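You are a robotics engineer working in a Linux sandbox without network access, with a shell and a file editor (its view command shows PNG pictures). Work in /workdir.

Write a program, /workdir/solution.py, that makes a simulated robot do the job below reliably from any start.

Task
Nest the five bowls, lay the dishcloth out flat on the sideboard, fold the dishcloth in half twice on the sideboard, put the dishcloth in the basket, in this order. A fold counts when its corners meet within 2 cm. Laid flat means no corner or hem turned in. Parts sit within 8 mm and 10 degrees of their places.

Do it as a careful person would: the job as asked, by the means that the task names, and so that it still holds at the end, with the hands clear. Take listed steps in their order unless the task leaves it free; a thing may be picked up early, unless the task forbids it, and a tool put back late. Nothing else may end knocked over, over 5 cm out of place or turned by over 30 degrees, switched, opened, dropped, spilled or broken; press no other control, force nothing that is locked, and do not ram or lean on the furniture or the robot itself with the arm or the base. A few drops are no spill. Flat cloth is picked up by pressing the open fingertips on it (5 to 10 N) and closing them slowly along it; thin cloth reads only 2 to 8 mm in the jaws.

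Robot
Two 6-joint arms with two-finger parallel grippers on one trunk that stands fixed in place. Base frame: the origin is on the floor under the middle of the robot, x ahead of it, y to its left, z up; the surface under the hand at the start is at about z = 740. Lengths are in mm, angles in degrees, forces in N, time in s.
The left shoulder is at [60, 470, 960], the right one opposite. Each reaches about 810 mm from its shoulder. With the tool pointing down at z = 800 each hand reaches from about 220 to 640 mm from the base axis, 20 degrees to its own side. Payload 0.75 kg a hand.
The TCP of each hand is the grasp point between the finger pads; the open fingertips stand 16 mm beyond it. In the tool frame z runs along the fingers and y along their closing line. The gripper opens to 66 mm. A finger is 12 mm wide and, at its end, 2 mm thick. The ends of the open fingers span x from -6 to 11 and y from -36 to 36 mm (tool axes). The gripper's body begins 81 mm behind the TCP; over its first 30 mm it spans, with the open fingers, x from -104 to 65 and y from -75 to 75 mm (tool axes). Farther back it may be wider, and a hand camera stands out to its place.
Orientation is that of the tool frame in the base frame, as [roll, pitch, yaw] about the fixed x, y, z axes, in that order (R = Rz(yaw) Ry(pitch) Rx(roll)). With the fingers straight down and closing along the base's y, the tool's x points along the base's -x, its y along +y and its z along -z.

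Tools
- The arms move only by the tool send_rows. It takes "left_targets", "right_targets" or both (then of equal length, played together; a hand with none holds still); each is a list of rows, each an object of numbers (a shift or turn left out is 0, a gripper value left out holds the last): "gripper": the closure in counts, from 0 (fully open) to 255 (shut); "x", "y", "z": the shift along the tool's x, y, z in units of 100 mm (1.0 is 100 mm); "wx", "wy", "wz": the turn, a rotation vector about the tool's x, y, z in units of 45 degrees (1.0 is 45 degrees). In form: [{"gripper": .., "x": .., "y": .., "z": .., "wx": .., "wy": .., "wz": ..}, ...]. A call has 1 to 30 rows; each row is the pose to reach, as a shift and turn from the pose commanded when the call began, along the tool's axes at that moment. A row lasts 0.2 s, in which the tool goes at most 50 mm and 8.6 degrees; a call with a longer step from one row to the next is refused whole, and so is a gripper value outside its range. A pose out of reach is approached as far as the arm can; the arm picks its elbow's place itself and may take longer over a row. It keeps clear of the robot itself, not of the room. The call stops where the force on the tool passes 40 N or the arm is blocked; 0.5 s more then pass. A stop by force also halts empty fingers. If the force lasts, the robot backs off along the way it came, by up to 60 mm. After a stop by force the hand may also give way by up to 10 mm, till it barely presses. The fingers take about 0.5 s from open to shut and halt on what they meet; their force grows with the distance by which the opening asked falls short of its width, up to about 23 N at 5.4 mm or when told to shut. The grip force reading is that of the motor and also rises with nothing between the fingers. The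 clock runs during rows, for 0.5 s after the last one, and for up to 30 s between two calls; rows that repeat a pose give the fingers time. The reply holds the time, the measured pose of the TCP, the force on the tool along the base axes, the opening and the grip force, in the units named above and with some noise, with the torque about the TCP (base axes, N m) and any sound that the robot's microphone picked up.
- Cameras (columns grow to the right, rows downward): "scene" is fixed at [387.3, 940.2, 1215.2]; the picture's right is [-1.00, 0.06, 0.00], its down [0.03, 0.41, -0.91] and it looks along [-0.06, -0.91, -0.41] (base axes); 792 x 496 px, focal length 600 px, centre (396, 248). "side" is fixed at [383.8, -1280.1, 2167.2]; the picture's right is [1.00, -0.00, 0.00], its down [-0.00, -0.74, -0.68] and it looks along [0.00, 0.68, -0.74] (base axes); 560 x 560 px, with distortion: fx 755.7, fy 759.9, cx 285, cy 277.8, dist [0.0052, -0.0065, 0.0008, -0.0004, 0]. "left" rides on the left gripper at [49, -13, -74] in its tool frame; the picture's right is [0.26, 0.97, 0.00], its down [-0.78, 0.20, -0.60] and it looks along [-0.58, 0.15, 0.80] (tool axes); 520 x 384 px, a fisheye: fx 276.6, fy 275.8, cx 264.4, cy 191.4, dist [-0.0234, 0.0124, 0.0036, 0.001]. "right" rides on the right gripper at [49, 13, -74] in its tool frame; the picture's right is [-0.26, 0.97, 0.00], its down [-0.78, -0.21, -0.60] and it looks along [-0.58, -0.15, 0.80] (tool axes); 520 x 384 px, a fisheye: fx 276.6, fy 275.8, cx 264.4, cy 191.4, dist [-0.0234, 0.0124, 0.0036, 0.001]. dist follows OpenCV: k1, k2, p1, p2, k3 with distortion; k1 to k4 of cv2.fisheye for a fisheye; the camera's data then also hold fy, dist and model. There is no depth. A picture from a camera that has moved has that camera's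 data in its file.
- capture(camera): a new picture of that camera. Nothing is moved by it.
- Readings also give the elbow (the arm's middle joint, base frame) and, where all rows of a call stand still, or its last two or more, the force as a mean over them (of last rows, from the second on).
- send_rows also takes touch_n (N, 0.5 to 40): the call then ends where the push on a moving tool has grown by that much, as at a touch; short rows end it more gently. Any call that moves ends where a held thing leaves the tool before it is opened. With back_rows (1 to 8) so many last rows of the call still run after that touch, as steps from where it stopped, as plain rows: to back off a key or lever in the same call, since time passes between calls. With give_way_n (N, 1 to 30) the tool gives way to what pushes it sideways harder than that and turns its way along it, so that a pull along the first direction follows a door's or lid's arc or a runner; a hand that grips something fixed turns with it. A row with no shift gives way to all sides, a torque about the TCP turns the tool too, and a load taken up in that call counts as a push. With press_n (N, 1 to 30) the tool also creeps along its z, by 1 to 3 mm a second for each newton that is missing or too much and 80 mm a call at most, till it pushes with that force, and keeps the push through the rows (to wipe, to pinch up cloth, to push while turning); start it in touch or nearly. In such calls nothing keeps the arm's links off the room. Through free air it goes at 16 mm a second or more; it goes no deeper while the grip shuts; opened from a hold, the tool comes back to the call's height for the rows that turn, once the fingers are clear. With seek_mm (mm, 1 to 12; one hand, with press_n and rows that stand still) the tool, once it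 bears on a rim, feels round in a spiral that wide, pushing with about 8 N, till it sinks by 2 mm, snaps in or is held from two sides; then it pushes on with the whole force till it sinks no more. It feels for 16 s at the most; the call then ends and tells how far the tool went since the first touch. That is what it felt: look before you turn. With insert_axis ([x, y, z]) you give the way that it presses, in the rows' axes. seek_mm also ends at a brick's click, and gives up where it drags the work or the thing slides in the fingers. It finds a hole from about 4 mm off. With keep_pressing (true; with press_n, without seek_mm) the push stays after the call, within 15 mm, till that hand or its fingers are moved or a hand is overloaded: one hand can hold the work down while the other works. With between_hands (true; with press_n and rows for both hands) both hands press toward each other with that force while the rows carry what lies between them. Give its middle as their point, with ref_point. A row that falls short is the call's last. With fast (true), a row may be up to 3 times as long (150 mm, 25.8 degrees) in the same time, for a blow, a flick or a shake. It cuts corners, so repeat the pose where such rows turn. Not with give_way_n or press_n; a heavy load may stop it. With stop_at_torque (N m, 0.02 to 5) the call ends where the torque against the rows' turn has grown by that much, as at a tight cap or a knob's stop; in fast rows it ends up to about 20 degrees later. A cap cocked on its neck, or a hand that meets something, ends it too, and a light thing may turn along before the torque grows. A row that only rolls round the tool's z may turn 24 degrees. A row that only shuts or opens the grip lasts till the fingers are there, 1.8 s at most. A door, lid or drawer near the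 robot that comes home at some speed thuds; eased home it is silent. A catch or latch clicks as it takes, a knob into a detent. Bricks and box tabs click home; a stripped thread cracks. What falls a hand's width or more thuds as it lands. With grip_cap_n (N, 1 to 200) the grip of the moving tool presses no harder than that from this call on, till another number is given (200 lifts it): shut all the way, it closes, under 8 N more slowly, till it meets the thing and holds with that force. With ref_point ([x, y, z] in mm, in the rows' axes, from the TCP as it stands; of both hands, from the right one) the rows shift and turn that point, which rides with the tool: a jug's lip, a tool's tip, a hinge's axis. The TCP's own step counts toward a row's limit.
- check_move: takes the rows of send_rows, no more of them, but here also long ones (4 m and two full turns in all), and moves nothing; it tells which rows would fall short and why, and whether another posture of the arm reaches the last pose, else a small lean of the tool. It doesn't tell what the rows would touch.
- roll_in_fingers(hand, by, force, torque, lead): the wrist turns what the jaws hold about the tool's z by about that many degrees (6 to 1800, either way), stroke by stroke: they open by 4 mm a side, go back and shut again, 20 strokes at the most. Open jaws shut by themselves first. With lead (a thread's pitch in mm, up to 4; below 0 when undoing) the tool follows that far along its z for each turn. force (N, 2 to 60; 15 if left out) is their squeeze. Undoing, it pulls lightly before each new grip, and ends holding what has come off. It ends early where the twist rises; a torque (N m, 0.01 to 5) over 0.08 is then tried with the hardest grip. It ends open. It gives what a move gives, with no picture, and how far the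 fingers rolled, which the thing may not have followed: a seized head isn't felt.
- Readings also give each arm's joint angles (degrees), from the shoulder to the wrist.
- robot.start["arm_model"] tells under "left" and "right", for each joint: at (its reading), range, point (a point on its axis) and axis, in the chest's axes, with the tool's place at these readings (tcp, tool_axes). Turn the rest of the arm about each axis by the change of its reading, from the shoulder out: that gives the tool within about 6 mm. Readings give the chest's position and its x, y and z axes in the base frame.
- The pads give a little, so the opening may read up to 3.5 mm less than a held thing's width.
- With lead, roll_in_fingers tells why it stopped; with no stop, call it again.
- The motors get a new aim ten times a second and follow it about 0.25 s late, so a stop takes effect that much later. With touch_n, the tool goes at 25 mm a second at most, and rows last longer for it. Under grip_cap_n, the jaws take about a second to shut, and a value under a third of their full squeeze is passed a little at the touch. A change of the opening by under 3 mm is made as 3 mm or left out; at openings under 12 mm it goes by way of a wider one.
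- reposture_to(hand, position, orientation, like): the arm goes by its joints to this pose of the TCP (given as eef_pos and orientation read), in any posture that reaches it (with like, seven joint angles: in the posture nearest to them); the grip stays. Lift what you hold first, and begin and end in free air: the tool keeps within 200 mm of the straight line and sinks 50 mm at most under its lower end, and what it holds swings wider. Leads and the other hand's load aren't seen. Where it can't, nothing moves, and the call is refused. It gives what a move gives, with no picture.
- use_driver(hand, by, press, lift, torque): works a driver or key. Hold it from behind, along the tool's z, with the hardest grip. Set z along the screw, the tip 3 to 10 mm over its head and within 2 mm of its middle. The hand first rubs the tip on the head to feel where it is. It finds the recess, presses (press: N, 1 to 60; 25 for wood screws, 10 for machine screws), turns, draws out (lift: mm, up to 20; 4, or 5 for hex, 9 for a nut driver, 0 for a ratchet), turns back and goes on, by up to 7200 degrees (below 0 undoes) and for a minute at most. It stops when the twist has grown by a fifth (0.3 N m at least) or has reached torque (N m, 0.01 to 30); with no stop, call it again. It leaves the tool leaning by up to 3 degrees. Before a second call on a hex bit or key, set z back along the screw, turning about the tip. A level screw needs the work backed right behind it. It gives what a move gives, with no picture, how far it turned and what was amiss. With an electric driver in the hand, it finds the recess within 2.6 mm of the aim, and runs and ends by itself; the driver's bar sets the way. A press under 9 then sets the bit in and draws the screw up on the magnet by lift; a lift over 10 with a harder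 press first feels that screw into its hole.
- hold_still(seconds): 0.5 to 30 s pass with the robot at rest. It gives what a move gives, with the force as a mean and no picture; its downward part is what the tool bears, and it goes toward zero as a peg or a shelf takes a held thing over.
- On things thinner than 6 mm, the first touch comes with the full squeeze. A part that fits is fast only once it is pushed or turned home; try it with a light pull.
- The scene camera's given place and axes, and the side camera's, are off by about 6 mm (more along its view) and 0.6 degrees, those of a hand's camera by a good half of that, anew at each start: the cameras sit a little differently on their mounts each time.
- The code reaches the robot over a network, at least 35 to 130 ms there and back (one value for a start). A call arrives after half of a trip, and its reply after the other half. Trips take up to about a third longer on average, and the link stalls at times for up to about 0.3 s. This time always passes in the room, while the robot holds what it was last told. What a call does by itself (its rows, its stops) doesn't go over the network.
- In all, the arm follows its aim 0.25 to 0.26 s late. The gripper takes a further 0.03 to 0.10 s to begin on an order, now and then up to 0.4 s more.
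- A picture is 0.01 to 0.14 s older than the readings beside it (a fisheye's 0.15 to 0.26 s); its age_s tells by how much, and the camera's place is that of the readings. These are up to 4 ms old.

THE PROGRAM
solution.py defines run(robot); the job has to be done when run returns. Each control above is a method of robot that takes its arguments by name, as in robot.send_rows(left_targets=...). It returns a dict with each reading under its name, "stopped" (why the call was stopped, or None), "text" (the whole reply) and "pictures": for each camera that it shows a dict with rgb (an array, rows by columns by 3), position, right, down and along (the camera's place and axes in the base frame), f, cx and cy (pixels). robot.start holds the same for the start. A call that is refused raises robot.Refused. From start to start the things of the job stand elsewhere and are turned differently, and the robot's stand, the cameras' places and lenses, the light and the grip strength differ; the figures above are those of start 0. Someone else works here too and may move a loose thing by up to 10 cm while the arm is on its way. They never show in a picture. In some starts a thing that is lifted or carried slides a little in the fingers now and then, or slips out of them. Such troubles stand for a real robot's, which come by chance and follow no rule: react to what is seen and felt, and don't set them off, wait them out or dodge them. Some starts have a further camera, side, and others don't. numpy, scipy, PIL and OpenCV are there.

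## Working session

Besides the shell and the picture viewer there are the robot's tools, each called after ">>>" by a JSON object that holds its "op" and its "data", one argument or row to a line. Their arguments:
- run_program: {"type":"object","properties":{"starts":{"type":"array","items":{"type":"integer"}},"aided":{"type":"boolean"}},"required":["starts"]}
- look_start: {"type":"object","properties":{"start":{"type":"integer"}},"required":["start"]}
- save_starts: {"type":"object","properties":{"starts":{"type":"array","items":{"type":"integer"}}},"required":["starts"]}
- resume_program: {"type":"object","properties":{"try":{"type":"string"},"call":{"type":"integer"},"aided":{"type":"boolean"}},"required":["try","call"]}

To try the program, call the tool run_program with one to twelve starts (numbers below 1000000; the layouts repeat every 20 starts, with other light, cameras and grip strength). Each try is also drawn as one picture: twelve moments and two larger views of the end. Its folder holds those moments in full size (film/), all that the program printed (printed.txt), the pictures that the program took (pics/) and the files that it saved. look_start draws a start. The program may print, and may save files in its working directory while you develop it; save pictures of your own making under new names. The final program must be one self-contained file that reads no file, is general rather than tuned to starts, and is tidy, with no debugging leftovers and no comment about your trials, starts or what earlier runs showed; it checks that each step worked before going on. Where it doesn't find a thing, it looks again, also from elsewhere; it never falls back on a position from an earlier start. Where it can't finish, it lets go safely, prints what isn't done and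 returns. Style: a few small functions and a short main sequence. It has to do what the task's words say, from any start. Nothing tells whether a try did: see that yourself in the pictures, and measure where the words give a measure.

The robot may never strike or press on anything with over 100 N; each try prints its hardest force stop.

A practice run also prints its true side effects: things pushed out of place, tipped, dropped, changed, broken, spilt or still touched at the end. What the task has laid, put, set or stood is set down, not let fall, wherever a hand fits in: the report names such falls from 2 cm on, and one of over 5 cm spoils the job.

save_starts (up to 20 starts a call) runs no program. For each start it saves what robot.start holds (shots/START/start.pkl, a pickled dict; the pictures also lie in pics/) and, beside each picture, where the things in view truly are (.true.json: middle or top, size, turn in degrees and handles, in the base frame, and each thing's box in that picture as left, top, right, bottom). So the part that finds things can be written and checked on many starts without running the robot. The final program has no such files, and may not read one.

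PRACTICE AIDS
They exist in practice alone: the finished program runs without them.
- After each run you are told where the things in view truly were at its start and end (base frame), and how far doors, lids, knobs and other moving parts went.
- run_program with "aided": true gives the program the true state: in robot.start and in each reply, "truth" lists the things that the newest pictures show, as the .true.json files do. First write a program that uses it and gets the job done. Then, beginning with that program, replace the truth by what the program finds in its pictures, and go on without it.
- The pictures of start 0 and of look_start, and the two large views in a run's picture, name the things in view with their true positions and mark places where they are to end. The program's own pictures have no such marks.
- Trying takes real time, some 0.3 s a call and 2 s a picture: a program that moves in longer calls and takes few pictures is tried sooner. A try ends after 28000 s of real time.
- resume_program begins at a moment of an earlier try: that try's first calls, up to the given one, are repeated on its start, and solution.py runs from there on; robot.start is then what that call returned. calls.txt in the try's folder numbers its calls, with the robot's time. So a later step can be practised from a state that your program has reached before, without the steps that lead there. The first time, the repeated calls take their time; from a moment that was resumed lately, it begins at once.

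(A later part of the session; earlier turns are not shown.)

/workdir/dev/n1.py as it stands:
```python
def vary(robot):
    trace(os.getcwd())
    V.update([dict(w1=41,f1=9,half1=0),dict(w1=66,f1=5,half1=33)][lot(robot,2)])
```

```bash
cd /workdir && wc -l src/*.py dev/hook.py dev/n1.py
```

```text
  307 src/1_core.py
   63 src/2_ways.py
  279 src/3_view.py
  225 src/4_bowls.py
  116 src/5_cloth_view.py
  290 src/6_cloth.py
   27 src/7_main.py
   60 dev/hook.py
    3 dev/n1.py
 1370 total
```

```bash
cd /workdir && cat src/1_core.py src/2_ways.py
```

```text
"""Nest five bowls, spread a dishcloth, fold it in half twice and lay it in the basket.

Lengths are in mm and angles in degrees, in the robot's base frame. The arms' readings are
off by several degrees, so they are first calibrated against what the hand cameras see.
"""
import cv2
import numpy as np
from scipy.spatial.transform import Rotation

TOP = 740.0                                   # height of the sideboard's top
UP = np.array([0.0, 0.0, 1.0])
OPEN = 66.0                                   # widest opening of the fingers
TIP = np.array([3.5, 0.0, 16.0])              # middle of the fingertips, tool frame
HAND = np.array([(x, side * y, z) for side in (-1, 1) for x, y, z in [   # the hand's outermost points
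    (-106, 24, -92), (-106, 24, -140), (-37, 75, -65), (37, 75, -65), (-37, 75, -105), (37, 75, -105),
    (67, 28, -70), (-32, 55, -45), (32, 55, -45), (-40, 40, -210), (40, 40, -210)]], float)


class Unfinished(Exception):
    """A step of the job could not be done."""


class Mishap(Unfinished):
    """A try at a step went wrong; it may be made again."""


# ---------------------------------------------------------------- geometry

def unit(v):
    return v / np.maximum(np.linalg.norm(v, axis=-1, keepdims=True), 1e-9)


def turn(vector):
    return Rotation.from_rotvec(vector, degrees=True).as_matrix()


def turn_vector(matrix):
    return Rotation.from_matrix(matrix).as_rotvec(degrees=True)


def level(heading):
    return np.array([np.cos(np.radians(heading)), np.sin(np.radians(heading)), 0.0])


def bearing(vector):
    return np.degrees(np.arctan2(vector[1], vector[0]))


def apart(a, b):
    """Distance between two points, seen from above."""
    return np.linalg.norm(a[:2] - b[:2])


def at(xy, height=0.0):
    """The point so high over the sideboard."""
    return np.array([xy[0], xy[1], TOP + height])


def pointing(yaw=0.0, lean=0.0, heading=0.0):
    """Tool axes: fingers down, turned by yaw, their tips then swung by lean toward heading."""
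    return turn(lean * level(heading - 90)) @ turn(yaw * UP) @ np.diag([-1.0, 1.0, -1.0])


def fit(misses, expected, spread, scales, start=None):
    """Parameters that make the misses (pixels) small, outliers aside, and stay near the expected.

    One Gauss-Newton step is made for each scale, the size of miss that still counts in full."""
    x = np.array(expected if start is None else start, float)
    stiffness = (3.0 / np.asarray(spread, float)) ** 2
    for scale in scales:
        here = misses(x)
        slopes = np.array([misses(x + step) - here for step in np.eye(len(x)) * 0.02]) / 0.02
        weighted = slopes / (1 + (here / scale) ** 2)
        x -= np.linalg.solve(weighted @ slopes.T + np.diag(stiffness),
                             weighted @ here + stiffness * (x - expected))
    return x


# ---------------------------------------------------------------- arms

class Arm:
    """One arm. Poses are (fingertip point, tool axes), corrected by the calibration."""
    JOINTS = [0, 1, 3, 4, 5, 6]
    FRICTION = np.array([0.12, 0.95, 0.35, 0.12, 0.17, 0.12])     # each joint's dead band
    GIVE = np.array([0.33, 0.36, 0.2, 0.5, 0.15, 0.8])            # its yield, degrees per N m

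    def __init__(self, name, start):
        model = start["arm_model"][name]
        chest, axes = np.array(start["chest position"]), np.array(start["chest axes"])
        self.name, self.side = name, 1 if name == "left" else -1
        self.zero, self.range = (np.array(model[key])[self.JOINTS] for key in ("at", "range"))
        self.points = chest + np.array(model["point"])[self.JOINTS] @ axes
        self.axes = unit(np.array(model["axis"])[self.JOINTS] @ axes)
        self.tool = (chest + model["tcp"] @ axes,
                     Rotation.from_matrix((model["tool_axes"] @ axes).T).as_matrix())
        self.offset = np.zeros(6)             # true joint angles less their readings
        self.read(start)
        self.rebase()
        tcp, axes, _ = self.chain(self.joints)
        picture = start["pictures"][name]
        lens = np.array([picture[key] for key in ("right", "down", "along")]).T
        self.mount = ((picture["position"] - tcp) @ axes,
                      Rotation.from_matrix(axes.T @ lens).as_matrix())

    def chain(self, joints):
        """TCP, tool axes and Jacobian at these joint angles."""
        spin, shift, points, axes = np.eye(3), np.zeros(3), [], []
        turns = turn(self.axes * (joints - self.zero)[:, None])
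        for step, point, axis in zip(turns, self.points, self.axes):
            points.append(spin @ point + shift)
            axes.append(spin @ axis)
            shift, spin = shift + spin @ (point - step @ point), spin @ step
        tcp, axes = spin @ self.tool[0] + shift, np.array(axes)
        jacobian = np.vstack([np.radians(np.cross(axes, tcp - points)).T, 3 * axes.T])
        return tcp, spin @ self.tool[1], jacobian

    def solve(self, tcp, axes, joints):
        """Joint angles near the given ones for a pose of the TCP, or None."""
        for _ in range(30):
            here, now, jacobian = self.chain(joints)
            miss = np.r_[tcp - here, 3 * turn_vector(axes @ now.T)]
            if np.linalg.norm(miss) < 0.03:
                return joints
            step = np.linalg.solve(jacobian.T @ jacobian + 0.01 * np.eye(6), jacobian.T @ miss)
            joints = joints + step / max(1.0, abs(step).max() / 25)
        return None

    def joints_for(self, pose, near):
        """Readings at which the fingertips truly have this pose, or None."""
        joints = self.solve(pose[0] - pose[1] @ TIP, pose[1], near + self.offset)
        return None if joints is None else joints - self.offset

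    def pose_at(self, joints):
        tcp, axes, _ = self.chain(joints + self.offset)
        return tcp + axes @ TIP, axes

    def posture(self, pose):
        """Readings for a pose with the elbow up and the wrist not wound round, or None."""
        swing = -self.side * bearing(pose[0] - self.points[0])
        yaw = bearing(np.cross(pose[1][:, 1], UP))
        joints = self.joints_for(pose, np.array([swing, 30, 80, 0, 65, swing + self.side * yaw]))
        return None if joints is None else (joints + 180) % 360 - 180

    def ease(self, pose):
        """Degrees to spare in a pose before a joint limit, a stretched elbow or a straight wrist."""
        joints = self.posture(pose)
        if joints is None:
            return -90.0
        limits = np.r_[joints - self.range[:, 0], self.range[:, 1] - joints].min()
        return min(limits - 3, joints[2] - 28, joints[4] - 12)

    def read(self, reply):
        axes = Rotation.from_euler("xyz", reply[self.name + "_orientation"], degrees=True)
        joints = np.array(reply[self.name + "_joint angles"])[self.JOINTS]
        exact = self.solve(np.array(reply[self.name + "_eef_pos"]), axes.as_matrix(), joints)
        self.joints = joints if exact is None else exact
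        self.width = reply[self.name + "_width"]
        self.force = np.array(reply[self.name + "_force"])
        shoulder = self.chain(self.joints)[2][:, 1]
        torque = np.degrees(shoulder[:3]) @ self.force + 1000 * shoulder[3:] / 3 @ reply[self.name + "_moment"]
        self.load = torque / np.degrees(shoulder[2])      # upward force, as the shoulder feels it

    def rebase(self):
        """Take the present readings as the command, as the robot does after a stop."""
        self.aim = self.command = self.joints
        self.lead = np.zeros(6)               # slack taken up in the way each joint last moved
        self.sag = np.zeros(6)                # what the command needs beyond the aim

    @property
    def pose(self):
        return self.pose_at(self.joints)

    @property
    def holding(self):
        return 0.8 < self.width < 8

    @property
    def goal(self):
        return self.pose_at(self.aim)

    def commands_along(self, poses, press):
        """Joint commands that lead through the poses, bearing down with a force, slack taken up."""
        aim, lead, commands = self.aim, self.lead, []
        for pose in poses:
            joints = self.joints_for(pose, aim)
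            if joints is None:
                raise Unfinished(f"the {self.name} hand cannot reach {pose[0].round()}")
            aim, lead = joints, np.clip(lead + 5 * (joints - aim), -self.FRICTION, self.FRICTION)
            torque = -press * np.degrees(self.chain(aim)[2][2]) / 1000 if press else 0.0
            commands.append(aim + lead + self.sag + self.GIVE * torque)
        return commands, aim, lead

    def row(self, base, command):
        """The row that takes the arm from one joint command to another."""
        (tcp0, axes0, _), (tcp, axes, _) = self.chain(base), self.chain(command)
        return np.r_[(tcp - tcp0) @ axes0 / 100, turn_vector(axes0.T @ axes) / 45]


def between(start, end, share):
    return (start[0] + share * (end[0] - start[0]),
            turn(share * turn_vector(end[1] @ start[1].T)) @ start[1])


def shifted(pose, shift):
    return pose[0] + shift, pose[1]


class Body:
    """Both arms, the link to the robot and what is known of the sideboard."""

    def __init__(self, robot):
        self.robot = robot
        self.left, self.right = Arm("left", robot.start), Arm("right", robot.start)
        self.arms = (self.left, self.right)
        self.front = self.wall = None         # x of the top's front and back edges
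        self.bowls = bowl_set()

    def send(self, commands, grip=None, **options):
        """Play joint commands {arm: [...]}, with openings per row; False if the robot stopped."""
        trail = {arm: [arm.command] for arm in commands}
        widths = []
        for index in range(len(next(iter(commands.values())))):
            steps = [arm.row(trail[arm][-1], commands[arm][index]) for arm in commands]
            parts = int(max(max(np.linalg.norm(s[:3]) / 0.46, np.linalg.norm(s[3:]) / 0.18)
                            for s in steps)) + 1
            for arm in commands:
                trail[arm] += list(np.linspace(trail[arm][-1], commands[arm][index], parts + 1)[1:])
            widths += [None if grip is None else grip[index]] * parts
        for first in range(0, len(widths), 30):
            targets = {}
            for arm in commands:
                rows = []
                for command, width in zip(trail[arm][first + 1:first + 31], widths[first:]):
                    row = arm.row(trail[arm][first], command).tolist()
                    rows.append(dict(zip(("x", "y", "z", "wx", "wy", "wz"), row)))
                    if width is not None:
                        rows[-1]["gripper"] = float(255 * (1 - width / OPEN))
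                targets[arm.name + "_targets"] = rows
                arm.command = command
            reply = self.robot.send_rows(**targets, **options)
            for arm in self.arms:
                arm.read(reply)
            if reply["stopped"] or "out of reach" in reply["text"]:
                for arm in commands:
                    arm.rebase()
                return False
        return True

    def move(self, routes, speed=180.0, width=None, rest=1, press=0.0, **options):
        """Take arms through their poses {arm: [...]} in step; False if the robot stopped."""
        trails = {arm: [arm.goal] for arm in routes}
        for index in range(len(next(iter(routes.values())))):
            legs = [(trails[arm][-1], routes[arm][index]) for arm in routes]
            rows = int(max(max(np.linalg.norm(b[0] - a[0]) / (0.2 * speed),
                               np.linalg.norm(turn_vector(b[1] @ a[1].T)) / 7) for a, b in legs)) + 1
            for arm, (start, end) in zip(routes, legs):
                trails[arm] += [between(start, end, k / rows) for k in range(1, rows + 1)]
        plans = {arm: arm.commands_along(trail[1:] + trail[-1:] * rest, press)
                 for arm, trail in trails.items()}
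        commands = {arm: plan[0] for arm, plan in plans.items()}
        for arm, plan in plans.items():
            arm.aim, arm.lead = plan[1:]
        count = len(next(iter(commands.values())))
        return self.send(commands, None if width is None else [width] * count, **options)

    def go(self, routes, tolerance=None, **how):
        """Move through free air and, with a tolerance, correct until the readings are within it."""
        if not self.move(routes, **how):
            raise Mishap("an arm was stopped on its way")
        for _ in range(5 if tolerance else 0):
            off = [arm for arm in routes if np.linalg.norm(arm.pose[0] - arm.goal[0]) > tolerance]
            if not off:
                break
            for arm in off:
                miss = arm.aim - arm.joints
                arm.lead = np.where(abs(miss) > 0.1, np.sign(miss) * arm.FRICTION, arm.lead)
                arm.sag = np.clip(arm.sag + miss * (abs(miss) > 0.1), -2, 2)
            self.send({arm: [arm.aim + arm.lead + arm.sag] * 2 for arm in off})

    def fingers(self, arms, width, rows=1):
        """Bring the fingers to an opening, over so many rows."""
        widths = np.linspace(max(arm.width for arm in arms), width, rows + 1)[1:]
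        return self.send({arm: [arm.command] * rows for arm in arms}, list(widths))

    def room(self, pose):
        """How far the hand stays from the wall and from the robot's stand."""
        depth = pose[0][0] + (HAND - TIP) @ pose[1][0]
        return min(self.wall - depth.max(), depth.min() - self.front + 50)

    def park_pose(self, arm):
        return at((340, 400 * arm.side), 210), pointing()

    def begin(self, arm):
        """Go to the rest pose by an absolute move, so that the command is known from here on."""
        tip, axes = self.park_pose(arm)
        angles = Rotation.from_matrix(axes).as_euler("xyz", degrees=True)
        reply = self.robot.reposture_to(hand=arm.name, position=(tip - axes @ TIP).tolist(),
                                        orientation=angles.tolist())
        arm.read(reply)
        arm.rebase()
        arm.aim = arm.command = arm.joints_for((tip, axes), arm.joints)

    def look(self, arm):
        picture = self.robot.capture(camera=arm.name)["pictures"][arm.name]
        return View(picture, arm)



# ---------------------------------------------------------------- ways of the hands

def travel(body, arm, pose, clearance=75.0, **how):
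    """Go to a pose by a way on which the fingertips keep a height over the sideboard."""
    start, end = [(at(p, max(p[2] - TOP, clearance)), axes) for p, axes in (arm.goal, pose)]
    route = [start] if start[0][2] > arm.goal[0][2] + 1 else []
    joints = arm.posture(pose)
    if joints is not None and abs(joints - arm.aim)[5] > 80:
        for share in (1 / 3, 2 / 3):
            route.append((between(start, end, share)[0], arm.pose_at(arm.aim + share * (joints - arm.aim))[1]))
    route += [end] if end[0][2] > pose[0][2] + 1 else []
    body.go({arm: route + [pose]}, **how)


def make_way(body, arm, point):
    """Take the other hand off to its own side, if it is near a point that this one is going to."""
    other = body.right if arm is body.left else body.left
    if (other.goal[0][1] - point[1]) * other.side < 230:
        aside = np.clip(point[1] + 300 * other.side, -420, 420)
        travel(body, other, (at((340, aside), 150), pointing()), rest=0)


def overlook(body, arm, point, distance=230):
    """A view of a point from as nearly straight above as the arm allows."""
    make_way(body, arm, point)
    sight = np.array([-0.33, 0.08 * arm.side, 0.94])
    away = bearing(point - arm.points[0])
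    for lean, heading in ((-16, 0), (-8, 0), (0, 0), (10, away), (20, away), (30, away), (40, away)):
        axes = pointing(0, lean, heading)
        pose = point - axes @ (distance * sight + arm.mount[0] - TIP), axes
        if arm.ease(pose) > 8 and body.room(pose) > 15:
            break
    travel(body, arm, pose, rest=2, width=OPEN)
    return body.look(arm)


def carry(body, stations, speed=70, tolerance=None):
    """Take what the hands hold through the stations, each a pose for every hand."""
    for station in stations:
        routes = {arm: [pose] for arm, pose in station.items()}
        for _ in range(3):
            arrived = body.move(routes, speed, rest=int(station is stations[-1]))
            if not all(arm.holding for arm in station):
                raise Mishap("the fingers lost their hold")
            if arrived:
                break
        else:
            raise Mishap("an arm was stopped on its way")
    if tolerance:
        body.go(routes, tolerance=tolerance)


def let_go(body, arms):
    """Set down whatever these hands hold, open them and raise them clear."""
    holding = [arm for arm in arms if arm.holding]
    if holding:
        body.move({arm: [(at(arm.pose[0], 18), arm.pose[1])] for arm in holding}, speed=60, touch_n=10)
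        body.fingers(holding, 12)
    body.move({arm: [(at(arm.pose[0], max(85, arm.pose[0][2] - TOP)), arm.pose[1])] for arm in arms}, speed=70)
    body.fingers(arms, OPEN)
```

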